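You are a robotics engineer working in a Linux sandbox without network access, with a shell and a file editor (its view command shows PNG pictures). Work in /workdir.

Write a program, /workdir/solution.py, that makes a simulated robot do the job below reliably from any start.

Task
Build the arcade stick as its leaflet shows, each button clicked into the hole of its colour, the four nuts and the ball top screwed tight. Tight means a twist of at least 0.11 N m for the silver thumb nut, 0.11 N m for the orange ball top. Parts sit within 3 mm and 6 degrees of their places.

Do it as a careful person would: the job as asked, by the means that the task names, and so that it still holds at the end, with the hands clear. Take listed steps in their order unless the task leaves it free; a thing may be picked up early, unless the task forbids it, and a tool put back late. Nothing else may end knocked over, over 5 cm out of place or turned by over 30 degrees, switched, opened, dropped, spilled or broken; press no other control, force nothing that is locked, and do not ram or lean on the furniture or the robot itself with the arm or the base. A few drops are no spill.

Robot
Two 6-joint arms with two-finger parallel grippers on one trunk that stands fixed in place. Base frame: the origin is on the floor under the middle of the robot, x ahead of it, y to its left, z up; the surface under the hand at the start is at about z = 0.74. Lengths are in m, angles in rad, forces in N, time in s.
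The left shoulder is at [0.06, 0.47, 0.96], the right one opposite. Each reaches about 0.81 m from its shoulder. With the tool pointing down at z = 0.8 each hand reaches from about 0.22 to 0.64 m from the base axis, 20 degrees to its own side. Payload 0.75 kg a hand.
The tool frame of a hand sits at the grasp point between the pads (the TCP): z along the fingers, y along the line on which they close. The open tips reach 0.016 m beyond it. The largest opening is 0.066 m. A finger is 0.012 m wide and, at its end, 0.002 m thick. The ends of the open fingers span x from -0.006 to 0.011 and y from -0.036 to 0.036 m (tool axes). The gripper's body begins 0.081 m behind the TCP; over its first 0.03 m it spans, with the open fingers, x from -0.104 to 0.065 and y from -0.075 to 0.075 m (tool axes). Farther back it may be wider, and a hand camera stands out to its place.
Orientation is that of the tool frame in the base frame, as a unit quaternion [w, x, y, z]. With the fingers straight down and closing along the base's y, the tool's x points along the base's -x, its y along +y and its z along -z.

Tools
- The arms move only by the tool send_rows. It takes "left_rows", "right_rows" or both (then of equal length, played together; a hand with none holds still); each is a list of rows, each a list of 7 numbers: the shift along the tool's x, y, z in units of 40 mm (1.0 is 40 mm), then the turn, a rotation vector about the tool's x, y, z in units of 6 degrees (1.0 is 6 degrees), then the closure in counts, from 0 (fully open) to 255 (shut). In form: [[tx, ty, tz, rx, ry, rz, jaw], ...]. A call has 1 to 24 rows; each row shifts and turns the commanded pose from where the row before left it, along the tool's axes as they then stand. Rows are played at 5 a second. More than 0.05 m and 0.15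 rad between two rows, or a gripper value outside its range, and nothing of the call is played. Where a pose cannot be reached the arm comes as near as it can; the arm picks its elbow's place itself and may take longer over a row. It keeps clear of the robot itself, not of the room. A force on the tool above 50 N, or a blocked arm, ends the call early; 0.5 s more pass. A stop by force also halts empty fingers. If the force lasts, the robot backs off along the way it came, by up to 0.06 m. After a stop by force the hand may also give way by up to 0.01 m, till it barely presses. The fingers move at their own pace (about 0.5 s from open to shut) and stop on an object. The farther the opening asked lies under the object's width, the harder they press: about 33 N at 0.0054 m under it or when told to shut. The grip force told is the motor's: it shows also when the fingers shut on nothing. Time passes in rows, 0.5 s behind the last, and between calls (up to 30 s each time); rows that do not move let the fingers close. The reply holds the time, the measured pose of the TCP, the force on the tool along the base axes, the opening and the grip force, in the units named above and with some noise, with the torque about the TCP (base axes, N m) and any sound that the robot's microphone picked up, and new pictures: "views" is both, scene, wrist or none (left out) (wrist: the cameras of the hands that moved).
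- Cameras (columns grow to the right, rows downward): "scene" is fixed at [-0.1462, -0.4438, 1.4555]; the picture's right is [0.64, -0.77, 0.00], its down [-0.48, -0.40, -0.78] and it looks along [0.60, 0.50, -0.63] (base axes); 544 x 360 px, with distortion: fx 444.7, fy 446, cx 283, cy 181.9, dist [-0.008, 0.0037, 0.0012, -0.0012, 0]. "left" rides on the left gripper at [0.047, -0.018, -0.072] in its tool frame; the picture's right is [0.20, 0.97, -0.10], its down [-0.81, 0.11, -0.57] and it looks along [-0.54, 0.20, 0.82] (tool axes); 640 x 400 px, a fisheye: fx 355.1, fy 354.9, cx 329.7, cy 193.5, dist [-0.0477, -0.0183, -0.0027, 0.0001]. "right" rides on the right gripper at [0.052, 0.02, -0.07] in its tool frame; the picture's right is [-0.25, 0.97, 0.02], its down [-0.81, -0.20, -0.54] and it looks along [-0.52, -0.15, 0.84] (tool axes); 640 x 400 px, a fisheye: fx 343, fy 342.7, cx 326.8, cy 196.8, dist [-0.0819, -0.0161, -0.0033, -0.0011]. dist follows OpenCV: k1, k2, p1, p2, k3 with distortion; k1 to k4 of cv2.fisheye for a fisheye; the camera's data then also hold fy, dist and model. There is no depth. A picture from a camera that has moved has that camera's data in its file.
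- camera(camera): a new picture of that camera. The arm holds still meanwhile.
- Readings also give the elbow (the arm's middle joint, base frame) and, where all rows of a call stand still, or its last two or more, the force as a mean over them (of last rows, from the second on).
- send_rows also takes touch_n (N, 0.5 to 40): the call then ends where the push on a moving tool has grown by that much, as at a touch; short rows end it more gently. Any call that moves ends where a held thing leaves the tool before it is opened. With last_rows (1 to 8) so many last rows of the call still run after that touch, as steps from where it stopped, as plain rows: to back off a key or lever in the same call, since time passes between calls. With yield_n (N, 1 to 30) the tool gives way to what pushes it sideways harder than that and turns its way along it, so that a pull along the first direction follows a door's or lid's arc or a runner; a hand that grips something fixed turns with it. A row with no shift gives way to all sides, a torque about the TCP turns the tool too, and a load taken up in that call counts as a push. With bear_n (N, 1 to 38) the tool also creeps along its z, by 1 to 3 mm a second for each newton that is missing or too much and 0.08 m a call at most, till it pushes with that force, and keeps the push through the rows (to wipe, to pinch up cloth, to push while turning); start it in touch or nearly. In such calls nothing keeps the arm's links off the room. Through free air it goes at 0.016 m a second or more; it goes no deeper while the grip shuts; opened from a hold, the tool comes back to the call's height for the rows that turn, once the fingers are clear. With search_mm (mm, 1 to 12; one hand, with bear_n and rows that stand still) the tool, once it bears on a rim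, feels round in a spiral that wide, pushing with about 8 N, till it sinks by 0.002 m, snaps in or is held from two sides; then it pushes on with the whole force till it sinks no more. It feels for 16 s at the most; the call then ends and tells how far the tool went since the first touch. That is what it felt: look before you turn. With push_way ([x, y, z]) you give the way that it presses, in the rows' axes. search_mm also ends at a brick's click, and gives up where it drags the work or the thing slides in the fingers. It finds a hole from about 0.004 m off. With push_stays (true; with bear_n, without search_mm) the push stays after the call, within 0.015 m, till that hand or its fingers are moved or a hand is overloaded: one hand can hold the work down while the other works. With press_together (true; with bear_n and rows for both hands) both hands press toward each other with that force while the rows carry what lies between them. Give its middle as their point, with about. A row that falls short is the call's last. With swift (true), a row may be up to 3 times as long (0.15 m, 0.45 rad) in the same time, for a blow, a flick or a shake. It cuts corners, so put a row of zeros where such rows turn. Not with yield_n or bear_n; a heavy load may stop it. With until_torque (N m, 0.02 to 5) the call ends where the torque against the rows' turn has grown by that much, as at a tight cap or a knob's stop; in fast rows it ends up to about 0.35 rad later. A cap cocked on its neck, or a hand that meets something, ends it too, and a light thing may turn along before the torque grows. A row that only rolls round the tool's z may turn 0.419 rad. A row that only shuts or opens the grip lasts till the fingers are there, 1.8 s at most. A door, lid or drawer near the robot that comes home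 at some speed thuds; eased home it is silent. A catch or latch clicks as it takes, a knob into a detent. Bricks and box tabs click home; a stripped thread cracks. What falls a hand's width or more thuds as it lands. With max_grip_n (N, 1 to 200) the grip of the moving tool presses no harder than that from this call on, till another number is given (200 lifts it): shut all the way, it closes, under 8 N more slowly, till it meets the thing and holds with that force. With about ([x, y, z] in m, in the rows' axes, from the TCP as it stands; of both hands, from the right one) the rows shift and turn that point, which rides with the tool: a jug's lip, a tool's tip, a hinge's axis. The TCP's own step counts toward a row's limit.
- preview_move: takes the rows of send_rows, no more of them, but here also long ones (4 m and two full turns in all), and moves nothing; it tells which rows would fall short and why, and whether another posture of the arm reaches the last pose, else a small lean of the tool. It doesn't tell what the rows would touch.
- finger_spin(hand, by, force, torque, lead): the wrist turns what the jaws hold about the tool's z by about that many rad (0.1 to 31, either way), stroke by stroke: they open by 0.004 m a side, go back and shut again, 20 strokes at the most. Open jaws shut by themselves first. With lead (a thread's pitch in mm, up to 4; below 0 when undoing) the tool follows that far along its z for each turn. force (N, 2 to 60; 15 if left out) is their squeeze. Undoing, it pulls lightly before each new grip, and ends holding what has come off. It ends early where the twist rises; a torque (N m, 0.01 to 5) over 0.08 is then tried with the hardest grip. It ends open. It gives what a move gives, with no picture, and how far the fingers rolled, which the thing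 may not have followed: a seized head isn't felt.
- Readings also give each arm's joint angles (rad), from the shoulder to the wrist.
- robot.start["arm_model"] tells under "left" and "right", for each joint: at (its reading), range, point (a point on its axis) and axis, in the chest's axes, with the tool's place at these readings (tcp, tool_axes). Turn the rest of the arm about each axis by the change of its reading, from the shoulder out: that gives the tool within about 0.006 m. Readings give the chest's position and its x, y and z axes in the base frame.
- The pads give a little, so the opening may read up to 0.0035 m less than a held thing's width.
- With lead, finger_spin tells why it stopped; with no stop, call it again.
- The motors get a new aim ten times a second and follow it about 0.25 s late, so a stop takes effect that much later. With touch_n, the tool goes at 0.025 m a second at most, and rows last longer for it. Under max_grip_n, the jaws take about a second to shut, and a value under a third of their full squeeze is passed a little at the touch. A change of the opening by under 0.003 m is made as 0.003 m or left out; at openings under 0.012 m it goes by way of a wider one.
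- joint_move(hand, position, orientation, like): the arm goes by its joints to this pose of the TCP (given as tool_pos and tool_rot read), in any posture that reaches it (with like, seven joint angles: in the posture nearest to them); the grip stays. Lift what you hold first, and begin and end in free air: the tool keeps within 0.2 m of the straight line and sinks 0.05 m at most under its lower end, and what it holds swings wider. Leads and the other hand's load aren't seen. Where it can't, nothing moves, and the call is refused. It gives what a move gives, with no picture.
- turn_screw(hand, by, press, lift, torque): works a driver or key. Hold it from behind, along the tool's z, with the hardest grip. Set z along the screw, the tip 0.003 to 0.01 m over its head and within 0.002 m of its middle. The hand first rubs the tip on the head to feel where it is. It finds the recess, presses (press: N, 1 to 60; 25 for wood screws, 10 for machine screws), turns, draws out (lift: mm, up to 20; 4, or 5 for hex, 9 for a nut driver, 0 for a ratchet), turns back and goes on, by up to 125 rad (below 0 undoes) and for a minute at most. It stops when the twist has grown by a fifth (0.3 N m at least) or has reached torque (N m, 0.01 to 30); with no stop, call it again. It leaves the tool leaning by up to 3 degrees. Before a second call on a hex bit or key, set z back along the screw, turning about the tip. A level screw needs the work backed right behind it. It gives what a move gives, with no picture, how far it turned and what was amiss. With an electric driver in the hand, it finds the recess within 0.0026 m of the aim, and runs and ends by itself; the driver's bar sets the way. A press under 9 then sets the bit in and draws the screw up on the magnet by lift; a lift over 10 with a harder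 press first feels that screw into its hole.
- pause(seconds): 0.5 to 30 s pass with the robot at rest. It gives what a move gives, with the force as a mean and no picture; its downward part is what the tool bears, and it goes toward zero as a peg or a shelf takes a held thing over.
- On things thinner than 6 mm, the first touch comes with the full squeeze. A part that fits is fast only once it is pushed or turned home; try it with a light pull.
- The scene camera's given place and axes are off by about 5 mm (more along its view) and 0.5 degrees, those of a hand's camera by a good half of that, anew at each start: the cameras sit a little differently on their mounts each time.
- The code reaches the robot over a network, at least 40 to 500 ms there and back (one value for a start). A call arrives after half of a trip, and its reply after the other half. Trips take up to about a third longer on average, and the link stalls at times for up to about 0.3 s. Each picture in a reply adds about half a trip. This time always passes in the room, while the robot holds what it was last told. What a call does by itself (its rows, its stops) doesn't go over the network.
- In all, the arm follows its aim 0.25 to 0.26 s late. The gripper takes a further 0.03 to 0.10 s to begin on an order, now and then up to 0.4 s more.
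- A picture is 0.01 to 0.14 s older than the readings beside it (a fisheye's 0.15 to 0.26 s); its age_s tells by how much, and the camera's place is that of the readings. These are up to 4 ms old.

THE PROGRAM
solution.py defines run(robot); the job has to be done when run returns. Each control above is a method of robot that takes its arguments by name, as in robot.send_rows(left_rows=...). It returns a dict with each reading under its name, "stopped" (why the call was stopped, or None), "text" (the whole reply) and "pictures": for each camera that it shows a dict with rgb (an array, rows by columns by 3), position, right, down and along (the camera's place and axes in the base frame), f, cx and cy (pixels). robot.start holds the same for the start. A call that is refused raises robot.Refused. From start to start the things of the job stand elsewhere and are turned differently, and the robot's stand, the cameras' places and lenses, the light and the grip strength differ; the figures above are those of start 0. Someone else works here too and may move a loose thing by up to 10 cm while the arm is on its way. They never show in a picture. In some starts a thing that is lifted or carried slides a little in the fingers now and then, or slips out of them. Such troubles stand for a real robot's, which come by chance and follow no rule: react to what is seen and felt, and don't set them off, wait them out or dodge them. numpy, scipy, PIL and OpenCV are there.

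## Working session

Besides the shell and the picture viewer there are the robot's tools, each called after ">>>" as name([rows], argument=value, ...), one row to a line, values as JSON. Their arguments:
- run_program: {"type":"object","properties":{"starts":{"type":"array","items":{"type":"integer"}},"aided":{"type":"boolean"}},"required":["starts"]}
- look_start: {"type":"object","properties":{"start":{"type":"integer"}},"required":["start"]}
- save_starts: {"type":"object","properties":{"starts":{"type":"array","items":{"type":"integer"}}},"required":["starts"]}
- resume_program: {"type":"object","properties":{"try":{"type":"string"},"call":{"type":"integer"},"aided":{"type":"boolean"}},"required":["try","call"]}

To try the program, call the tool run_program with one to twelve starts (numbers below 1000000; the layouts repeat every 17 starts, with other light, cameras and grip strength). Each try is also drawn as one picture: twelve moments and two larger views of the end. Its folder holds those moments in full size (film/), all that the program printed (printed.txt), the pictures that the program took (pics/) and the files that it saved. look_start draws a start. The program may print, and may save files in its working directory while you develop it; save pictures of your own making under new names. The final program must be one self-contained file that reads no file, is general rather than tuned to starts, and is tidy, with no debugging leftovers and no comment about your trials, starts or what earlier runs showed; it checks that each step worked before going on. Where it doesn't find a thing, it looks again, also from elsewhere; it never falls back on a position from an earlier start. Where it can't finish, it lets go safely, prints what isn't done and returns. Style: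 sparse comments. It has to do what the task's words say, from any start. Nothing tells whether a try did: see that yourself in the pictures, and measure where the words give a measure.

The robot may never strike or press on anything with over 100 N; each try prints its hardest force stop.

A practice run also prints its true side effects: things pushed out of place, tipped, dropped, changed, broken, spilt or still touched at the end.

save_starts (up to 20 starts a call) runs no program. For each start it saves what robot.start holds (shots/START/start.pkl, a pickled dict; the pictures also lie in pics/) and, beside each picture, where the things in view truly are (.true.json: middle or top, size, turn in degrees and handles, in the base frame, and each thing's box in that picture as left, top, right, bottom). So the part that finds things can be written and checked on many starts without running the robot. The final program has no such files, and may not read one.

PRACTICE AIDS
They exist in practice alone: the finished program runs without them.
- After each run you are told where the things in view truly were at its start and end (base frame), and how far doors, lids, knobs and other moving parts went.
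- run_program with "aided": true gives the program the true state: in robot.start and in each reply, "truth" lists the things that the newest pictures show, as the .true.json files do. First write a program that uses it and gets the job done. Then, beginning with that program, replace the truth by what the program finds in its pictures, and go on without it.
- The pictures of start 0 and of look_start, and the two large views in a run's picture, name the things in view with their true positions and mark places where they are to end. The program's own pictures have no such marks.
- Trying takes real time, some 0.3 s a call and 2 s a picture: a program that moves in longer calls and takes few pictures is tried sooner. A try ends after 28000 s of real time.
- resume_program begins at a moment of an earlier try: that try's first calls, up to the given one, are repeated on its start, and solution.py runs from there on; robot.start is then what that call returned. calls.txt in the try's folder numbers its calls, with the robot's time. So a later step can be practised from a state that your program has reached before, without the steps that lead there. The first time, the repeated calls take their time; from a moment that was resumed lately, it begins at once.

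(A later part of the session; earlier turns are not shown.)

View /workdir/v/a.png

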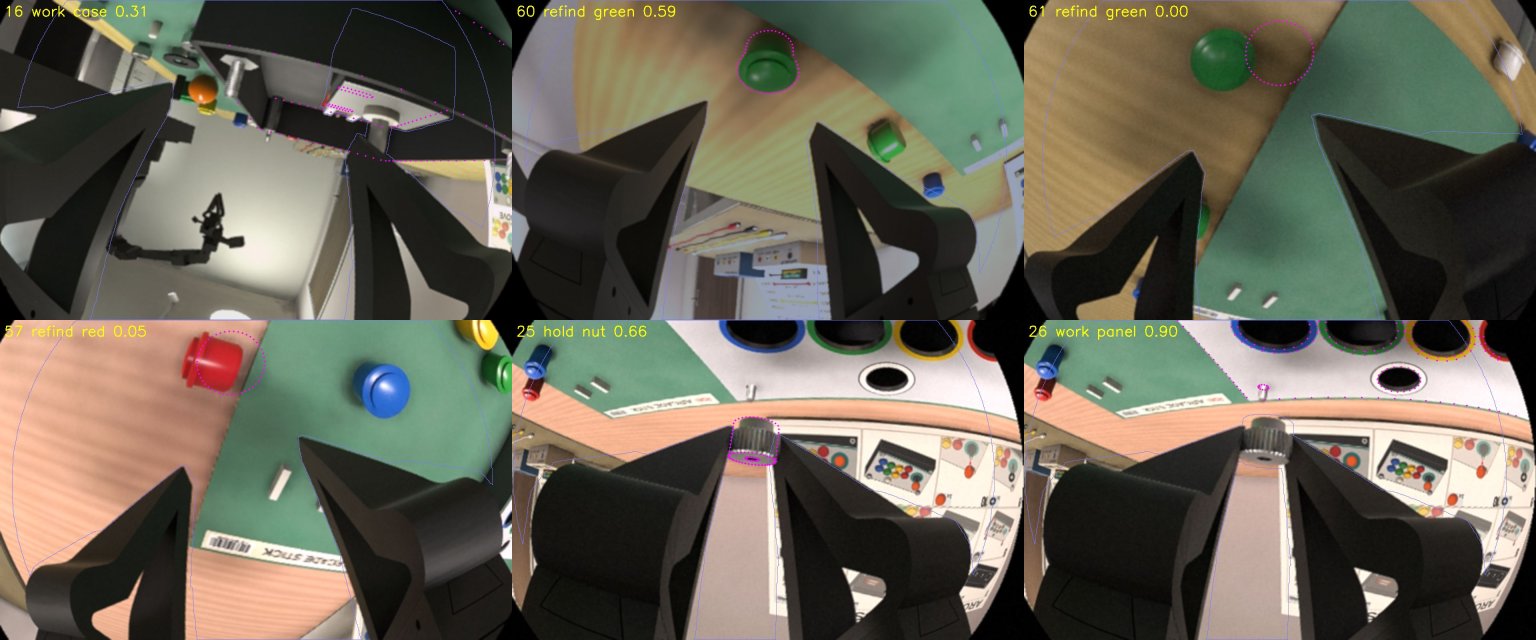

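```bash
cd /workdir && wc -l src/* && ls runs | tail -20
```

```text
   97 src/a_base.py
  119 src/b_shapes.py
  165 src/c_view.py
   97 src/d_kin.py
  114 src/e_parts.py
   52 src/f_calib.py
  407 src/g_find.py
  184 src/h_arm.py
  185 src/i_plan.py
  185 src/j_hands.py
  264 src/k_job.py
 1869 total
023_start114
024_start114
025_start114
026_start114
027_start114
028_start114
029_start114
030_start114
031_start114
032_start114
033_start114
034_start119
034_start121
035_start119
036_start116
036_start128
037_start120
037_start130
037_start135
037_start145
```

```bash
cd /workdir && cat src/k_job.py
```

```text
# For each threaded part: its pitch, and the squeeze (N) for running it down and for tightening it.
THREADS = {"nut": (0.8 * MM, 11, 200), "ball": (1.0 * MM, 8, 11)}
THREAD_LENGTH = 5.8 * 2 * np.pi
TIGHT, SLIPPING = 0.18, 0.14
PRESSES = (12, 24, 32, 39, 45)


class Step:
    """A part's place on the case, and the heights (mm) above it at which it meets its guide and is let go."""

    def __init__(self, kind, place, level, entry, release):
        self.kind, self.place, self.entry, self.release = kind, vec(*place, level), entry * UP, release * UP
        self.thing, self.done = None, False

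    @property
    def placed(self):
        return self.thing is not None and self.thing.seat is not None


def leaflet():
    """The steps stage by stage; within a stage the order is free."""
    top = RIM + PLATE
    buttons = [Step(colour, place, top - 20.3, 20.3, 12) for colour, place in HOLES]
    return [[Step("board", PINS, PIN_BED, 10, 0)], [Step("lever", SEAT, FLOOR, 10, 0)], [Step("panel", (0, 0), RIM, 13.5, 0)],
            [Step("nut", stud, top, 10.5, 4.5) for stud in STUDS[::-1]], buttons[:8], buttons[8:],
            [Step("sleeve", SEAT, FLOOR + COLLAR_TOP, 34.5, 20)], [Step("washer", SEAT, top, 27.5, 8)],
            [Step("ball", SEAT, FLOOR + SHOULDER, 10, 5)]]


class Job(Hands):
    def __init__(self, robot):
        super().__init__(robot)
        self.stages, self.astray = leaflet(), False

    def build(self):
        for attempt in range(3):
            try:
                if self.world.backdrop is None:
                    self.survey()
            except SETBACKS:
                if attempt == 2:
                    raise
        for stage in self.stages:
            waiting, troubles, upset = [step for step in stage if not step.done], 0, None
            while waiting:
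                try:
                    if upset is not None:
                        self.recover(upset.kind)
                    upset = None
                    checkpoint(self)  # DEV
                    self.mount(waiting[0])
                    waiting.pop(0).done = True
                except SETBACKS as trouble:
                    print(f"Setback: {trouble}")
                    setback(self, trouble)  # DEV
                    troubles, upset = troubles + 1, upset or waiting[0]
                    self.astray |= type(trouble) is not Trouble
                    if troubles > 6 + len(stage):
                        raise
                    if troubles % 3 == 0:
                        waiting.append(waiting.pop(0))

    def mount(self, step):
        if not step.placed:
            step.thing = self.bring(step)
        if step.kind in BUTTONS:
            self.click(step.thing)
        elif step.kind in SCREWED:
            self.screw(step.thing)
        else:
            self.inspect(step.thing)

    def empty_hands(self):
        """Takes back what is still held to where it came from, and lifts the fingers clear."""
        arm = self.busy
        if arm is not None and arm.holding:
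            arm.move(arm.drawn_in(arm.tool + 0.04 * UP), pace=0.015)
            self.put_down(arm, arm.origin)
        elif arm is not None:
            if arm.load is not None:
                arm.load.pose, arm.load, self.astray = arm.origin, None, True
            self.let_go(arm)

    def recover(self, kind):
        self.empty_hands()
        if self.astray:
            kinds = BUTTONS if kind in BUTTONS else (kind,)
            vacant = [step for step in sum(self.stages, []) if step.kind in kinds and not step.placed]
            self.look_around(kind, [Pose(step.place * self.world.size) for step in vacant])
            self.astray = False

    def retire(self):
        for _ in range(3):
            try:
                self.empty_hands()
                return self.engage(None)
            except SETBACKS as trouble:
                print(f"Setback: {trouble}")

    def bring(self, step):
        """Puts a part of the step's kind on its seat, unless one has fallen there."""
        world, seat = self.world, Pose(step.place * self.world.size)
        things = [thing for thing in world.of_kind(step.kind) if thing.seat is None]
        if not things:
            raise Astray(f"no loose {step.kind} was found")
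        for thing in things:
            off = (world.case.pose @ seat).inv @ thing.pose
            askew = wrap(off.yaw, 2 * np.pi / SYMMETRY.get(step.kind, 360))
            if norm(off.p[:2]) < 3 * MM and off.p[2] < (step.release[2] + 3) * MM and max(off.tilt, abs(askew)) < 0.1:
                thing.seat = flat_pose(seat.p, off.yaw - askew)
                return thing
        leg = self.fetch(things, world.case.pose @ seat + step.release * world.size)
        thing, seat = leg.arm.load, Pose(seat.p, world.case.pose.R.T @ leg.end.R)
        leg.arm.fitted = thing
        self.lower(leg.arm, seat, step.entry * world.size, step.release * world.size)
        self.let_go(leg.arm)
        thing.seat, thing.pose = seat, world.case.pose @ seat
        return thing

    def lower(self, arm, seat, entry, release):
        """Lines the load up over its seat by sight and lowers it past the height at which it meets its guide."""
        world, thing, deep = self.world, arm.load, (release - entry)[2] + 3 * MM

        def mouth():
            return world.case.pose @ seat @ arm.hold.inv + entry

        def height():
            log('  at', (arm.tool(FINGERTIP) - mouth()(FINGERTIP)) / MM)  # DEV
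            return (arm.tool.p - mouth().p)[2]

        for widths in vec((1.5, 2.5), (2, 3), (2.5, 3.5)) * MM:
            if thing is world.panel:
                self.travel(arm, mouth() + 0.045 * UP)
                self.check_hold(arm, arm.look())
            else:
                view = self.view_work(arm, world.case.pose(seat.p), mouth())
                self.check_hold(arm, view)
                world.follow_work(view, thing)
            self.travel(arm, mouth() + 0.014 * UP)
            for width in widths:
                arm.reach(mouth() + 4 * MM * UP, 1.2 * MM, 2)
                height()  # DEV
                arm.move(mouth() - MM * UP, pace=0.004, free=False, push=1.5)
                if height() > -2 * MM:
                    arm.rub(mouth(), width)
                if height() < -MM:
                    arm.move(mouth() - entry + release, pace=0.004, free=False, push=2)
                    if height() > deep:
                        arm.rub(mouth(), width)
                    if height() < deep:
                        return
                arm.move(mouth() + 8 * MM * UP, pace=0.01)
        raise Trouble(f"the {thing.name} did not go in")

    def click(self, thing):
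        """Presses a button with the shut fingertips, harder and harder, until it is heard to snap in."""
        arm, goal = plan_press(self.world, self.arms, thing, self.busy)
        arm.jaw, arm.fitted = 4 * MM, thing
        self.travel(arm, goal + 0.014 * UP)
        arm.reach(goal + 5 * MM * UP, 2 * MM, 2)
        for force in PRESSES:
            off = arm.tool(FINGERTIP) - goal(FINGERTIP)
            if not -9 * MM < off[2] < 12 * MM:
                break
            reply = arm.move(goal, pace=0.004, free=False, push=force)
            off = arm.tool(FINGERTIP) - goal(FINGERTIP)
            log('  pressed', force, off / MM, reply[arm.side + '_force'], round((np.pi - goal.tilt) / DEG))  # DEV
            if thing.clicked or max(norm(off[:2]), off[2]) > 5 * MM or norm(reply[arm.side + "_force"]) > 42:
                break
        arm.move(goal + (0.02 + max(off[2], 0)) * UP, pace=0.01)
        if not -9 * MM < off[2] < 5 * MM:
            thing.seat = None
            raise Astray(f"the {thing.name} is not in its hole")
        # A button that has twice borne the hardest press without a sound was home already.
        thing.pressed += abs(off).max() < 5 * MM
        if not thing.clicked and thing.pressed < 2:
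            raise Trouble(f"the {thing.name} did not click")

    def screw(self, thing):
        """Runs a part down its thread with a light grip that slips if it seats, then tightens it step by step."""
        world, (pitch, light, firm) = self.world, THREADS[thing.kind]
        arm, grip, yaw, sweep = plan_strokes(world, self.arms, thing)
        log('STROKES', arm.side, grip.lean / DEG, sweep)  # DEV
        home, row, twists = thing.pose.p, 0.2 if grip.lean else 0.42, [0.0] * 3

        def frame(angle):
            rise = pitch * max(THREAD_LENGTH - thing.turned - angle, 0) / (2 * np.pi)
            return flat_pose(world.case.pose(thing.seat.p) + rise * UP, yaw - angle)

        def follow():
            """The case creeps on the mat, but the part is always midway between the pads."""
            across = arm.tool.R[:, 1] * FLAT
            world.put_work(world.face.pose + across * (across @ (arm.tool(grip.pad) - thing.pose.p)))

        def swing(start, end, tool, step, back=0 * UP, **options):
            angles = np.linspace(start, end, int(abs(end - start) / step) + 2)[1:]
            reply = arm.move(*[frame(a) @ tool + back * a / sweep for a in angles], pace=1, swift=True, **options)
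            if end: log('  swing', thing.turned, end, (frame(end) @ tool).inv(arm.tool.p) / MM, reply[arm.side + '_finger_force'], reply[arm.side + '_moment'][2], (thing.pose.p - home)[:2] / MM)  # DEV
            return reply[arm.side + "_moment"][2]

        def tight():
            return min(twists[-2:]) > TIGHT or np.mean(twists[-3:]) > SLIPPING and min(twists[-3:]) > SLIPPING / 2

        arm.jaw = grip.opening
        self.travel(arm, frame(0) @ grip.tool + 8 * MM * UP)
        arm.reach(frame(0) @ grip.tool, 1.5 * MM)
        limit = max(thing.turned, THREAD_LENGTH) + 3 * np.pi
        while True:
            running, angle = thing.turned < THREAD_LENGTH - 0.3, 0.0
            arm.grip(0, max_grip_n=light if running else firm)
            if abs(arm.opening + MM - grip.width) > 4 * MM:
                thing.seat, thing.turned = None, 0.0
                raise Astray(f"the {thing.name} is not on its thread")
            follow()
            held = frame(0).inv @ arm.tool
            if running:
                angle = min(sweep, THREAD_LENGTH - thing.turned)
                arm.drags.append(swing(0, angle, held, row, 0.15 * (home - thing.pose.p) * FLAT, free=False))
            while not running and angle < sweep - 0.1 and not tight():
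                start, angle = angle, min(angle + (0.1 if twists[-1] > TIGHT else 0.4), sweep)
                twists.append(swing(start, angle, held, row, free=False) - np.median(arm.drags))
            follow()
            thing.turned += angle
            if tight() or thing.turned > limit:
                break
            swing(angle, 0, grip.tool, max(row, 0.3), jaw=grip.opening)
        self.let_go(arm)
        if not tight():
            raise Trouble(f"the {thing.name} did not get tight")
        world.follow_work(self.view_work(arm, thing.pose.p, arm.tool))

    def inspect(self, thing):
        """Looks whether a part sits on its seat."""
        world, arm = self.world, self.busy or min(self.arms, key=lambda arm: norm(arm.shoulder - thing.pose.p))
        arm.jaw = WIDEST
        view = self.view_work(arm, thing.pose.p, arm.tool)
        if thing is not world.panel:
            world.follow_work(view, thing)
        view = view.without(world.hidden_by(thing))
        if thing.kind in SYMMETRY:
            fit = Fit([view], thing.shape, thing.pose, [4 * MM] * 3 + [0.04] * 3, (12, 7, 4, 2))
        else:
            pose = scan([view], thing.shape, [thing.pose], np.arange(12)[:, None] * MM * UP, MM)[0]
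            fit = max((Fit([view], thing.shape, start, [0.2 * MM, 0.2 * MM, 3 * MM] + [0.005] * 3, (5, 3, 2))
                       for start in (thing.pose, pose)), key=merit)
        note('inspect', view, thing, fit)  # DEV
        if (fit.pose.p - thing.pose.p)[2] > 3 * MM or fit.pose.tilt * thing.shape.radius > 3.5 * MM or fit.support < 0.33:
            thing.seat = None
            raise Astray(f"the {thing.name} does not sit in its place")
        if thing is world.panel:
            world.put_work(flat_pose(fit.pose.p, fit.pose.yaw))


def run(robot):
    job = Job(robot)
    try:
        job.build()
    except SETBACKS as trouble:
        print(f"Giving up: {trouble}")
    job.retire()
    undone = [step.kind for step in sum(job.stages, []) if not step.done]
    print("Not done: " + ", ".join(undone) if undone else "The arcade stick is assembled.")
```

```bash
cd /workdir && cat src/j_hands.py
```

```text
# Where each hand looks from: x, y, z, then yaw, lean and roll in degrees.
LOOKOUTS = {
    "left": ((.28, .4, .99, 0, -10, 0), (.44, .38, .98, 0, 0, 0), (.53, .22, .97, -10, 10, 0), (.43, .1, .96, -10, 0, 0),
             (.27, .12, .98, 0, -10, 0), (.45, .2, .95, 70, 0, 0), (.33, .3, .88, -20, 25, 0),
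             (.35, .33, .96, -85, 5, 0), (.52, .2, .93, -80, 10, 15), (.5, .48, .94, -90, 0, 0)),
    "right": ((.28, -.32, .98, 0, -10, 0), (.44, -.33, .98, 0, 0, 0), (.53, -.2, .97, 0, 10, 0),
              (.42, -.06, .96, 10, 0, 0), (.27, -.05, .98, 0, -10, 0), (.4, -.12, .95, -70, 0, 0),
              (.33, -.22, .88, 25, 25, 0), (.33, -.27, .96, 85, 5, 0), (.52, -.06, .93, 80, 15, -15),
              (.53, -.3, .94, 90, 0, 0))}
DETOURS = np.array([(0, 0, 0, 0, 0, 0), (-.02, .04, -.015, 15, 0, 0), (-.01, -.04, -.015, -15, 8, 0)])


def lookout(x, y, z, yaw, lean, roll):
    pose = hand_pose((x, y, z), yaw * DEG, lean * DEG)
    return pose @ Pose(R=turn(-EX * roll * DEG))


class Hands:
    """Looking, fetching and carrying with two arms, one at a time."""

    def __init__(self, robot):
        self.arms = [Arm(robot, side) for side in ("left", "right")]
        self.world, self.busy, self.tours = World(), None, 0

    def rest(self, arm):
        return hand_pose(arm.shoulder + vec(0.28, 0, 0.01), 0)

    def tour(self, arm):
        """Pictures from all of an arm's lookouts, which lie a little elsewhere each time."""
        poses = [arm.drawn_in(lookout(*(spot + DETOURS[self.tours % len(DETOURS)]))) for spot in LOOKOUTS[arm.side]]
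        arm.jaw, views = WIDEST, []
        arm.jump(poses[0])
        for pose in poses:
            if arm.margins(pose).min() > -0.1:
                arm.move(pose, pose)
                views.append(arm.look())
        arm.move(self.rest(arm))
        return views

    def survey(self):
        self.arms[0].jump(self.rest(self.arms[0]))
        views = []
        for arm in self.arms[::-1]:
            own = self.tour(arm)
            arm.find_mount(own)
            for view in own:
                arm.settle(view)
                view.mask_fingers()
            balance(arm, own)
            views += own
        self.tours += 1
        if not self.world.take_stock(views):
            raise Trouble("the case or the panel was not found")
        log('survey', len(self.world.things), self.world.scale, [arm.offsets / DEG for arm in self.arms])  # DEV

    def look_around(self, kind, seats):
        self.engage(None)
        self.world.review([view for arm in self.arms for view in self.tour(arm)], kind, seats)
        self.tours += 1
        log('looked around', [(t.kind, (t.pose.p / MM).round().tolist(), round(t.pose.tilt / DEG)) for t in self.world.of_kind(kind) if t.seat is None], len(self.world.things))  # DEV

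    def engage(self, arm):
        """Sends the other arm to its rest."""
        if self.busy not in (None, arm):
            self.travel(self.busy, self.rest(self.busy))
        self.busy = arm

    def travel(self, arm, goal):
        """Goes to a pose over the things in between, as low as is safe."""
        self.engage(arm)
        room, goal = Room(self.world, arm.load), arm.drawn_in(goal)
        if arm.margins(goal).min() < -0.15:
            raise Trouble(f"the {arm.side} arm cannot bend that way")
        for rise in np.arange(0, 0.16, 0.012):
            height = max(arm.tool.p[2], goal.p[2]) + rise
            over = [arm.drawn_in(pose + UP * (height - pose.p[2])) for pose in (arm.tool, goal)]
            if room.clear(arm, [arm.forward(q + arm.offsets) for q in arm.course(*over, 0.012)], 12 * MM):
                break
        if not arm.in_step:
            arm.move(over[0])
            arm.jump(over[0])
        stairs = [goal + UP * step for step in (0.024, 0.01) if goal.p[2] + step < height - 5 * MM]
        arm.move(*over, over[1], *stairs, goal)

    def look_at(self, arm, point, marks, like, distance):
        """Looks at a point from where many of the marks show, with the hand turned nearly like the given pose."""
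        room, outlook, options = Room(self.world, arm.load), arm.outlook(), []
        yaws = np.r_[like.yaw + np.pi + vec(-80, -40, 0, 40, 80) * DEG, heading(point - arm.shoulder)]
        turns = [like.R] + [hand_pose(point, yaw, lean * DEG).R for yaw in yaws for lean in (-20, -5, 10, 25, 40)]
        for R, farther, aside in itertools.product(turns, (1, 1.25, 1.6), (-0.6, 0, 0.6)):
            pose = arm.gaze(R, point, distance * farther, aside)
            share = np.average(outlook.sample(pose.inv(marks)[None])[1][0], weights=(norm(marks - point) + 0.04) ** -2)
            options.append((0.3 / (share + 0.02) + norm(turn_of(R @ like.R.T)) + 8 * norm(pose.p - like.p), pose))
        for _, pose in sorted(options, key=first):
            if np.isfinite(strain(arm, pose)) and room.clear(arm, [pose], 10 * MM):
                self.travel(arm, pose)
                return arm.look()
        raise Trouble(f"the {arm.side} hand has no free view")

    def view_work(self, arm, point, like):
        face = self.world.face
        return self.look_at(arm, point, face.pose(face.shape.lines[::3, 0]), like, 0.15)

    def pick(self, arm, thing, grip):
        world, shape, arm.jaw = self.world, thing.shape, grip.opening
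        world.misses.append(thing.pose @ grip.tool)
        view = self.look_at(arm, (thing.middle + thing.pose(grip.point)) / 2, np.vstack(thing.solids),
                            thing.pose @ grip.tool, 0.12 + shape.height / 2 + shape.radius / 3)
        world.refind(view, thing)
        goal = thing.squared @ grip.tool
        goal += UP * max(world.floor_under(thing) - goal(finger_solids(0)[0])[:, 2].min() - 0.5 * MM, 0)
        self.travel(arm, goal + 7 * MM * UP)
        arm.reach(goal, (1.2 if thing.kind in SCREWED else 1.8) * MM)
        if (arm.tool.p - goal.p)[2] > 4 * MM:
            raise Trouble(f"the fingers did not get down to the {thing.name}")
        arm.grip(0, max_grip_n=200)
        log('gripped', thing.kind, arm.opening / MM, grip.width / MM, goal.inv(arm.tool.p) / MM)  # DEV
        if abs(arm.opening + 1.5 * MM - grip.width) > 4 * MM:
            raise Trouble(f"the fingers missed the {thing.name}")
        hold = arm.tool.inv @ thing.pose
        hold = hold.turned(turn_onto(hold.axis, unit(hold.axis * (EX + UP))), hold(grip.point))
        arm.load, arm.hold, arm.grasp, arm.origin = thing, hold - EY * hold(grip.point)[1], grip, thing.squared
        arm.move(goal + 0.035 * UP, pace=0.015)
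        world.misses.pop()
        self.check_hold(arm, arm.look())

    def check_hold(self, arm, view):
        """Sees how the load sits in the fingers; a slip is believed only where it fits clearly better."""
        thing = arm.load
        thing.pose = view.tool @ arm.hold
        frame = flat_pose(thing.pose(arm.grasp.point), heading(view.tool.R[:, 1]))
        firm = Fit([view], thing.shape, thing.pose, [0.3 * MM, MM, 0.3 * MM, 0.002, 0.002, 0.02], (8, 5, 3, 2), frame)
        slid = max((Fit([view], thing.shape, thing.pose @ flat_pose(0 * UP, twist), [0.5 * MM, 3 * MM, 3 * MM, 0.03, 0.01, 0.05],
                        (16, 10, 6, 4, 2), frame) for twist in ((0, -0.5, 0.5) if thing.kind == "lever" else (0,))), key=merit)
        fit = slid if slid.support > firm.support + 0.08 else firm
        note('hold', view, thing, fit, firm.support, slid.support)  # DEV
        if fit.support > 0.45:
            thing.pose, arm.hold = fit.pose, view.tool.inv @ fit.pose

    def let_go(self, arm):
        if arm.load is not None:
            arm.load.pose, arm.load = arm.tool @ arm.hold, None
        opening = arm.jaw if arm.jaw > arm.opening - MM else min(arm.opening + 9 * MM, WIDEST)
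        arm.move(arm.drawn_in(arm.tool + 0.03 * UP), pace=0.015, jaw=opening)

    def put_down(self, arm, pose):
        thing, goal = arm.load, pose @ arm.grasp.tool
        points = np.vstack(thing.shape.solids)
        goal += UP * (pose(points)[:, 2].min() - (goal @ arm.hold)(points)[:, 2].min())
        self.travel(arm, goal + 0.012 * UP)
        arm.move(goal + 4 * MM * UP, pace=0.01)
        arm.move(goal - 0.5 * MM * UP, pace=0.004, free=False, push=1.5)
        self.let_go(arm)
        thing.pose = pose + (thing.middle - pose(thing.shape.middle)) * FLAT

    def relay(self, arm, spot):
        """Puts the load down on a spot of the mat, after a look whether that is still bare."""
        solid, goal = spot(arm.load.shape.solids[0]) * FLAT + UP * self.world.level, spot @ arm.grasp.tool
        marks = np.vstack([solid.mean(0) + (solid - solid.mean(0)) * share for share in (0.2, 0.5, 0.75, 1)])
        self.world.misses.append(goal)
        view = self.look_at(arm, marks.mean(0), marks, goal, 0.13 + arm.grasp.point[2])
        self.check_hold(arm, view)
        rgb, free = self.world.clear_view(view).sample(marks[None])
        log('   bare', likeness("mat", rgb)[free].sum() / (free.sum() + 1e-9), free.mean())  # DEV
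        if likeness("mat", rgb)[free].sum() < 0.7 * free.sum() - 1:
            raise Astray(f"something lies where the {arm.load.name} was to be put down")
        self.put_down(arm, spot)
        self.world.misses.pop()

    def fetch(self, things, goal):
        """Gets one of these parts into a hand that can bring it to the goal; gives the last leg of the way."""
        for _ in range(4):
            leg, thing = min(((plan_leg(self.world, self.arms, thing, goal), thing) for thing in things),
                             key=lambda plan: plan[0].cost)
            if not np.isfinite(leg.cost):
                raise Astray(f"there is no way to bring the {thing.name} to its place")
            log('LEG', thing.kind, leg.arm.side, round(leg.grip.lean / DEG), leg.final, leg.start.p / MM, leg.end.p / MM, leg.cost)  # DEV
            thing.pose, things = leg.start, [thing]
            self.pick(leg.arm, thing, leg.grip)
            if leg.final:
                return leg
            self.relay(leg.arm, leg.end)
        raise Trouble(f"the {things[0].name} did not get within reach")
```

```bash
cd /workdir && cat src/g_find.py
```

```text
MAT_COLOUR, UNSEEN_COLOUR = vec(100, 140, 114), vec(160, 135, 100)
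BENCH_MIDDLE, BENCH_HALF = vec(0.46, 0.08, 0.748), (0.3, 0.72)
BENCH_DEPTH, GROUND_PITCH = 450, 3 * MM


def grid(half_x, half_y, pitch):
    xs, ys = (np.arange(-round(half / pitch), round(half / pitch) + 1) * pitch for half in (half_x, half_y))
    return np.stack(np.meshgrid(xs, ys, [0.0]), -1)[:, :, 0]


def ramp(x, low, high):
    return np.clip((x - low) / (high - low), 0, 1)


def tones(rgb):
    """Redness, blueness and brightness on a log scale."""
    red, green, blue = np.moveaxis(np.log(rgb + 8), -1, 0)
    return red - green, blue - green, np.log((rgb.max(-1) + 8) / 148)


def likeness(kind, rgb):
    red, blue, light = tones(rgb)
    if kind == "mat":
        return ramp(red, -0.12, -0.22) * ramp(light, -1.1, -0.8)
    if kind in ("red", "board"):
        return ramp(red, 0.35, 0.6) * ramp(blue, -0.65, -0.4)
    if kind == "ball":
        return ramp(red, 0.3, 0.45) * ramp(blue, -0.35, -0.6)
    if kind == "yellow":
        return ramp(abs(red - 0.15), 0.35, 0.25) * ramp(blue, -0.45, -0.85)
    if kind == "green":
        return ramp(red, -0.36, -0.55) * ramp(blue, -0.24, -0.42)
    if kind == "blue":
        return ramp(blue, 0.15, 0.35)
    if kind == "case":
        return ramp(light, -0.2, -0.45) * ramp(np.ptp(rgb, axis=-1), 30, 17)
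    if kind == "panel":
        return ramp(rgb.min(-1), 110, 140) * ramp(np.hypot(red, blue), 0.3, 0.18)
    if kind in ("sleeve", "washer"):
        dark = ramp(light, -0.3, -1.0) if kind == "sleeve" else ramp(light, 0, -0.4)
        return dark * ramp(np.ptp(rgb, axis=-1), 30, 14)
    grey = ramp(np.hypot(red, blue), 0.3, 0.05)
    return grey if kind == "lever" else grey * ramp(light, -0.6, 0.3)


def match(view, kind, pattern, pitch, pose, span, yaws):
    """Slides and turns a flat pattern about a pose to where the picture agrees with it best."""
    half = np.array(pattern.shape[::-1]) // 2 * pitch
    plane = grid(half[0] + span, half[1] + span, pitch)
    best = (-np.inf, pose)
    for yaw in yaws:
        frame = pose.turned(turn(UP * yaw))
        rgb, free = view.sample(frame(plane))
        score = cv2.matchTemplate(np.float32((2 * likeness(kind, rgb) - 1) * free), np.float32(pattern), cv2.TM_CCORR)
        row, column = np.unravel_index(score.argmax(), score.shape)
        if score.max() > best[0]:
            best = (score.max(), Pose(frame(plane[row, column] + vec(*half, 0)), frame.R))
    return best[1]


def pattern_of(kind, pitch):
    plane = grid(140, 95, pitch)[..., :2]
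    x, y = abs(plane[..., 0]), plane[..., 1]
    if kind == "case":
        return np.where((x < 123) & (abs(y) < 78), 1.0, np.where((x > 129) | (abs(y) > 84), -1.5, 0.0))
    pattern = np.where((x < 125) & (y < 80) & (y > -50), 1.0, -1.0)
    for place, radius in [(SEAT, 28)] + [(place, 12 if colour == "white" else 18) for colour, place in HOLES]:
        pattern[norm(plane - place) < radius] = -1.5
    return pattern


def spot(view, thing, span, swing):
    """Fits the case or the panel in one picture, up to span and swing away from where it is believed to be."""
    size, pose = thing.shape.radius / np.hypot(125, 80), thing.pose + thing.shape.middle
    for pitch, step in ((6, 8 * DEG), (3, 2 * DEG)):
        yaws = np.arange(-round(swing / step), round(swing / step) + 1) * step
        pose = match(view, thing.kind, pattern_of(thing.kind, pitch), pitch * size, pose, span, yaws)
        span, swing = 12 * MM, 6 * DEG
    poses = [pose - thing.shape.middle]
    if thing.kind == "case":
        poses.append(poses[0].turned(turn(UP * np.pi)))
    reaches = (16, 10, 6, 4, 3, 2) if thing.kind == "case" else (6, 6, 4, 3, 2)
    return max((Fit([view], thing.shape, pose, [0.02] * 3 + [0.08] * 3, reaches) for pose in poses), key=merit)


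def merit(fit):
    return fit.support * min(fit.share / 0.6, 1)


def mosaic(views, plane):
    total, weights = 0, 1e-9
    for view in views:
        rgb, free = view.sample(plane)
        sight = view.pose.p - plane
        weight = free * sight[..., 2] ** 6 / norm(sight) ** 8
        total, weights = total + rgb * weight[..., None], weights + weight
    return (total + 1e-9 * UNSEEN_COLOUR) / weights[..., None]


def layers(views, plane):
    return {height: mosaic(views, plane + UP * height * MM) for height in (1, 12, 33)}


def outside(points, solid):
    """How far points lie outside a convex solid, seen from above."""
    corners = cv2.convexHull(np.float32(solid[:, :2]))[:, 0]
    normals = unit((np.roll(corners, -1, 0) - corners) @ np.array([[0, -1], [1, 0]]))
    return (points[..., :2] @ normals.T - (corners * normals).sum(1)).max(-1)


def resting_poses(kind, shape, place, cocked=False):
    """The ways in which a part can rest about a place: standing, on its side, on its head, or cocked in a hole."""
    yaws = {"board": range(0, 180, 10), "lever": range(0, 90, 10)}.get(kind, (0,))
    groups = [[turn(UP * yaw * DEG) for yaw in yaws]]
    tilts = ((84, 180) + (25, 45, 65) * cocked) * (kind in BUTTONS) + (90,) * (kind in REVERSIBLE)
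    for tilt in tilts:
        groups.append([turn(UP * yaw * DEG) @ turn(EY * tilt * DEG) for yaw in range(0, {90: 180, 180: 1}.get(tilt, 360), 20)])
    points = np.vstack(shape.solids)
    return [[Pose(place - R @ shape.middle * FLAT - UP * ((points @ R[2]).min() + 5 * MM * (0.2 < R[2, 2] < 0.99)), R)
             for R in turns] for turns in groups]


def best_views(views, point, radius, count):
    rim = (ring(radius, 0, count=12) + point)[None]
    scores = [view.sample(rim)[1].mean() ** 3 / norm(view.pose.p - point) for view in views]
    return [views[i] for i in np.argsort(scores)[::-1][:count] if scores[i] > 0.4 * max(scores)]


class World:
    """What the pictures have shown: the things, their common size and where the mat is bare."""

    def __init__(self):
        self.scale, self.shapes, self.things = 1.0, {}, []
        self.resize(0.965)
        self.case = Thing("case", flat_pose(BENCH_MIDDLE + 0.04 * EX, -np.pi / 2), self.shapes)
        self.panel = Thing("panel", flat_pose(BENCH_MIDDLE + vec(0.02, 0.2, 0.014)), self.shapes)
        self.ground = grid(*BENCH_HALF, GROUND_PITCH) + BENCH_MIDDLE * vec(1, 1, 0)
        self.bare = self.seen = self.level = self.backdrop = None
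        self.misses = []

    @property
    def size(self):
        return self.scale * MM

    @property
    def face(self):
        """What shows of the work from above."""
        return self.case if self.panel.seat is None else self.panel

    @property
    def deck(self):
        return self.face.pose.p[2] + (FLOOR if self.face is self.case else PLATE) * self.size

    def resize(self, factor):
        self.scale *= factor
        self.shapes.update(part_shapes(self.scale))

    def of_kind(self, kind):
        return [thing for thing in self.things if thing.kind == kind]

    def missing(self, kind):
        return PARTS[kind] - len(self.of_kind(kind))

    def clear_view(self, view, thing=None):
        """The view without what other things hide."""
        point = None if thing is None else thing.middle
        others = [other for other in self.things if other is not thing]
        if point is not None:
            line = point + unit(view.pose.p - point) * np.arange(0.01, 0.2, 0.005)[:, None]
            others = [other for other in others if other.seat is None and any(
                ((outside(line, solid) < thing.shape.radius) & (line[:, 2] < solid[:, 2].max() + 0.01)).any()
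                and outside(point, solid) > 0 for solid in other.solids)]
        return view.without([solid for other in others for solid in other.solids])

    def note_ground(self, view):
        plane = self.ground + UP * (self.level + 3 * MM)
        rgb, free = self.clear_view(view).sample(plane)
        weight = free / norm(view.pose.p - plane) ** 2
        self.bare += weight * likeness("mat", rgb)
        self.seen += weight

    def open_ground(self, besides):
        """How far each place on the mat lies from its edge, from fixtures and from things."""
        free = np.uint8(self.bare > 0.78 * self.seen)
        for thing in self.things:
            near = norm((self.ground - thing.middle)[..., :2]) < thing.shape.radius + 0.03
            if thing is not besides:
                free[near] &= outside(self.ground[near], np.vstack(thing.solids)) > 0
        return cv2.distanceTransform(free, cv2.DIST_L2, 5) * GROUND_PITCH

    def bare_spots(self, thing, arms):
        """Poses in which to put a thing down within the reach of both these arms."""
        groups = resting_poses(thing.kind, thing.shape, UP * self.level)
        poses = groups[0][::3] + [pose for group in groups[1:] for pose in group[::2] if thing.toppled]
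        far = sum((np.maximum(norm((self.ground - arm.shoulder)[..., :2]) - 0.5, 0) / 0.1) ** 2 for arm in arms)
        far += norm(self.ground - thing.middle * FLAT)
        ground, spots = self.open_ground(thing), []
        for pose in poses:
            footprint = outside(grid(0.05, 0.05, GROUND_PITCH), pose(np.vstack(thing.shape.solids))) < 0
            spare = cv2.erode(ground, np.uint8(footprint))
            cost = np.where(spare > 5 * MM, far + 4 * np.exp(-spare / 0.008), np.inf)
            for _ in range(max(12 // len(poses), 6)):
                if np.isfinite(cost.min()):
                    place = self.ground[np.unravel_index(cost.argmin(), cost.shape)]
                    cost[norm(self.ground - place) < 0.04] = np.inf
                    spots.append(pose + place)
        return spots

    def find_big(self, views, thing, span):
        swing = 48 * DEG if thing is self.case else np.pi
        fit = max((spot(view, thing, span, swing) for view in views), key=merit)
        if merit(fit) > 0.5:
            thing.pose = flat_pose(fit.pose.p, fit.pose.yaw)
        return merit(fit) > 0.5

    def calibrate(self, views, rough=False):
        sightings = []
        for view, thing in itertools.product(views, (self.case, self.panel)):
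            fit = (spot(view, thing, 0.04, 8 * DEG) if rough
                   else Fit([view], thing.shape, thing.pose, [5 * MM] * 3 + [0.02] * 3, (10, 6, 3, 2)))
            if fit.support > 0.6 and fit.share > 0.25:
                sightings.append((thing, fit.marks[0]))
        self.resize(adjust(sightings))
        self.level = self.case.pose.p[2] - FEET * self.size
        for view in views:
            view.arm.settle(view)

    def take_stock(self, views):
        if not (self.find_big(views, self.case, 0.22) and self.find_big(views, self.panel, 0.25)):
            return False
        self.things = [self.case, self.panel]
        for rough in (True, False, False):
            self.calibrate(views, rough)
        self.find_backdrop(views)
        self.find_loose(views)
        return True

    def find_loose(self, views, lost=None, fallen=()):
        """Adds the missing parts that rest on the bench; fallen holds graded poses elsewhere for the lost kind."""
        plane = grid(*BENCH_HALF, 2 * MM) + vec(*BENCH_MIDDLE[:2], self.level)
        for _ in range(2):
            clear, kinds = [self.clear_view(view) for view in views], list(filter(self.missing, PARTS))
            pictures = layers(clear, plane) if kinds else None
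            for kind in kinds:
                found = self.search(clear, pictures, plane, kind) + list(fallen) * (kind == lost)
                for grade, pose in sorted(found, key=first, reverse=True):
                    if grade > 0.45 and self.missing(kind) and self.vacant(pose(self.shapes[kind].middle), kind):
                        self.things.append(Thing(kind, pose, self.shapes))
                        self.things[-1].merit = grade  # DEV
                    elif grade > 0.45: log('   rej', kind, round(grade, 2), (pose.p / MM).round())  # DEV
        self.bare, self.seen = np.zeros((2,) + self.ground.shape[:2])
        for view in views:
            self.note_ground(view)

    def review(self, views, kind, seats):
        """Finds everything loose anew; a part of the given kind may also have fallen onto the work or into a seat."""
        face, hidden = self.face, self.hidden_by(None)
        uncovered = [view.without(hidden, 0) for view in views]
        for thing in dict.fromkeys((face, self.panel)):
            rough = max((spot(view, thing, 0.12, 32 * DEG) for view in uncovered), key=merit)
            if merit(rough) < 0.4 and thing is not face:
                rough = max((spot(view, thing, 0.3, np.pi) for view in uncovered), key=merit)
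            fit = max((Fit(best_views(uncovered, pose.p, 0.09, 5), thing.shape, pose, [4 * MM] * 3 + [0.02] * 3)
                       for pose in (thing.pose, rough.pose)), key=lambda fit: fit.support)
            log('review', thing.kind, merit(rough), fit.support, (fit.pose.p - thing.pose.p) / MM)  # DEV
            if fit.support > 0.45:
                thing.pose = fit.pose
        self.put_work(flat_pose(face.pose.p, face.pose.yaw))
        self.things = [thing for thing in self.things if thing.kind not in PARTS or thing.seat is not None]
        self.find_loose(views, kind, self.search_work(views, kind, seats) if kind in PARTS else ())

    def search_work(self, views, kind, seats):
        """Graded poses of a part that has fallen onto the work or into one of these seats."""
        views, shape = [view.without(self.hidden_by(None), 2, self.deck - MM) for view in views], self.shapes[kind]
        plane = self.face.pose(grid(122, 77, 2) * self.size) * FLAT + UP * self.deck
        found = self.search(views, layers(views, plane), plane, kind)
        for seat in seats:
            pose = self.case.pose @ seat
            place = pose.p * FLAT + UP * self.deck
            rgb = mosaic(views, place + ring(4 * MM, 0)[None])
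            if kind not in BUTTONS or np.mean(likeness(kind, rgb) * (rgb.max(-1) > 95)) > 0.5:
                fit = Fit(best_views(views, place, 0.02, 4), shape, pose, [0.5 * MM, 0.5 * MM, 4 * MM] + [0.01] * 3)
                found.append((1.2 * fit.support * (norm(fit.pose.p - pose.p - 2 * MM * UP) < 5.5 * MM), fit.pose))
                if kind in BUTTONS:
                    found.append(self.fit_resting(views, kind, place, True))
        log('   fallen?', kind, [(round(g, 2), (p.p / MM).round().tolist(), round(p.tilt / DEG)) for g, p in found if g > 0.3])  # DEV
        return found

    def search(self, views, pictures, plane, kind):
        """Graded poses of parts of a kind that rest on the plane."""
        likes = [np.float32(likeness(kind, pictures[height])) for height in ((33,) if kind == "lever" else (1, 12))]
        spread = self.shapes[kind].radius / norm(plane[0, 1] - plane[0, 0])
        score = np.max([cv2.GaussianBlur(like, (0, 0), 0.55 * spread) - cv2.GaussianBlur(like, (0, 0), 1.6 * spread)
                        for like in likes], axis=0) * np.where(self.on_bench(plane), 1, 0.3)
        peaks = (score == ndimage.maximum_filter(score, int(spread) * 2 + 1)) & (score > 0.03)
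        places = [place for place in plane[peaks][np.argsort(-score[peaks])] if self.vacant(place, kind)]
        found = []
        for place in places[:self.missing(kind) + 10]:
            if sum(grade > 0.8 for grade, _ in found) < self.missing(kind):
                found.append(self.fit_resting(views, kind, place))
        return found

    def find_backdrop(self, views):
        """The leaflet stands behind the mat's far edge."""
        plane = self.ground + UP * self.level
        mat = ndimage.binary_opening(likeness("mat", mosaic(views, plane)) > 0.7, iterations=5)
        mat &= (abs(self.case.pose.inv(plane)[..., :2]) < (0.42, 0.26)).all(-1)
        points = plane[mat]
        angle = cv2.minAreaRect(np.float32(points[:, :2] / MM))[2] * DEG
        away = turn(UP * wrap(angle, np.pi / 2))
        self.backdrop = Pose(away[:, 0] * ((points @ away[:, 0]).max() + 25 * MM) + UP * self.level, away)

    def on_bench(self, points):
        depth = -self.backdrop.inv(points)[..., 0] / self.size
        return (depth > 0) & (depth < BENCH_DEPTH) & (points[..., 0] > PEDESTAL_EDGE[0] - 0.02)

    def floor_under(self, thing):
        floors = vec(self.level - MAT * self.size, self.level, self.deck)
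        return floors[floors < np.vstack(thing.solids)[:, 2].min() + 4 * MM].max(initial=floors[0])

    def vacant(self, place, kind):
        room = min(0.6 * self.shapes[kind].radius, 8 * MM)
        solids = [solid for thing in self.things[1:] if thing.seat is None for solid in thing.solids]
        solids.append(self.case.pose(box((-125, 125), (-80, 80), (FLOOR,)) * self.size))
        return all(outside(place, solid) > room or solid[:, 2].max() < place[2] + 2 * MM for solid in solids)

    def fit_resting(self, views, kind, place, cocked=False):
        shape = self.shapes[kind]
        views = best_views(views, place + UP * 12 * MM, min(shape.radius, 0.02), 4)
        pitch = max(shape.radius / 10, 1.8 * MM)
        levels = (-MAT, 0, MAT) if kind in ("board", "washer") else (-MAT, -MAT / 2, 0)
        shifts = np.vstack([grid(6 * pitch, 6 * pitch, pitch).reshape(-1, 3) + UP * z * self.size for z in levels])
        found = [(0, None)]
        slack = vec(4 * MM, 4 * MM, 1.2 * MM, 0.03, 0.03, 0.3) * (vec(1, 1, 3, 6, 6, 1) if cocked else 1)
        for poses in resting_poses(kind, shape, place, cocked) if views else ():
            for pose in scan(views, shape, poses, shifts, 0.8 * pitch)[:2]:
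                fit = Fit(views, shape, pose, slack, (6, 4, 2))
                found.append((merit(fit) * self.resemblance(views, kind, fit.pose), fit.pose))
            if max(map(first, found)) > 0.8:
                break
        return max(found, key=first)

    def refind(self, view, thing):
        """Takes a loose thing's exact place from a close picture."""
        view, shape = self.clear_view(view, thing), thing.shape
        pitch = np.clip(shape.radius / 10, 1.2 * MM, 2 * MM)
        pose = scan([view], shape, [thing.pose], grid(8 * MM, 8 * MM, pitch).reshape(-1, 3), 0.8 * pitch)[0]
        rocking = 0.1 if thing.toppled else 0.005
        fit = Fit([view], shape, pose, [3 * MM, 3 * MM, 0.5 * MM, rocking, rocking, 0.1], (8, 5, 3, 2))
        grade = merit(fit)
        note('refind', view, thing, fit, grade)  # DEV
        if grade < 0.4:
            raise Astray(f"the {thing.name} is not where it was")
        thing.pose = fit.pose

    def hidden_by(self, thing):
        """What stands out from the work's face, of the seated parts other than this thing."""
        return [np.maximum(solid, (-1, -1, self.deck)) for other in self.things for solid in other.solids
                if other.seat is not None and other not in (thing, self.face) and solid[:, 2].max() > self.deck]

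    def follow_work(self, view, load=None):
        """Takes the case's exact place from a picture; a larger shift is believed only where it fits clearly better."""
        face, slack = self.face, vec(2 * MM, 2 * MM, 0.7 * MM, 0.002, 0.002, 0.015)
        height = UP * (self.level + (FEET if face is self.case else FEET + RIM) * self.size)
        view = view.without(self.hidden_by(face), 0).without(load.solids if load else [], 3)

        def fitted(pose, slack, reaches):
            return Fit([view], face.shape, flat_pose(pose.p * FLAT + height, pose.yaw), slack, reaches)

        fit, wider = fitted(face.pose, slack / (5, 5, 1, 1, 1, 3), (4, 3, 2)), fitted(face.pose, slack, (12, 7, 4, 2))
        if max(fit.support, wider.support) < 0.7:
            wider = max(wider, fitted(spot(view, face, 0.025, 8 * DEG).pose, slack, (12, 7, 4, 2)), key=merit)
        fit = wider if wider.support > fit.support + 0.03 else fit
        note('work', view, face, fit)  # DEV
        if fit.support < 0.45:
            raise Astray("the case is not where it was")
        self.put_work(fit.pose)

    def put_work(self, face_pose):
        self.case.pose = face_pose if self.face is self.case else face_pose @ self.panel.seat.inv
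        for thing in self.things:
            if thing.seat is not None:
                thing.pose = self.case.pose @ thing.seat

    def resemblance(self, views, kind, pose):
        """About 1 where the kind's colour fills the outline and does not go on beyond it."""
        shape = self.shapes[kind]
        solid = shape.solids[0]
        inner = pose(solid.mean(0) + (solid - solid.mean(0)) * vec(0.5, 0.7)[:, None, None])
        around = (ring(max(shape.radius, shape.height / 2) + 8 * MM, 0) + pose(shape.middle))[None]
        filled = np.concatenate([[0]] + [likeness(kind, rgb)[free] for rgb, free in (v.sample(inner) for v in views)])
        beyond = np.percentile(likeness(kind, mosaic(views, around)), 85) if kind in ("nut", "white", "sleeve") else 0.3
        return (ramp(filled.mean(), 0, 0.4 if kind in TINTS else 0.15) * (1.2 - 0.4 * ramp(beyond, 0.15, 0.45))
                * (1 if self.on_bench(pose.p) else 0.55))


def balance(arm, views):
    """Scales a camera's colours so that the mat has its usual green."""
    plane = grid(0.15, 0.3, 5 * MM) + BENCH_MIDDLE
    pixels = np.vstack([rgb[free] for rgb, free in (view.sample(plane) for view in views)])
    red, blue, light = tones(pixels)
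    factor = MAT_COLOUR / np.median(pixels[(red + blue < -0.25) & (red < -0.08) & (light > -0.9)], axis=0)
    arm.gain = arm.gain * factor
    for view in views:
        view.rgb *= np.float32(factor)
```

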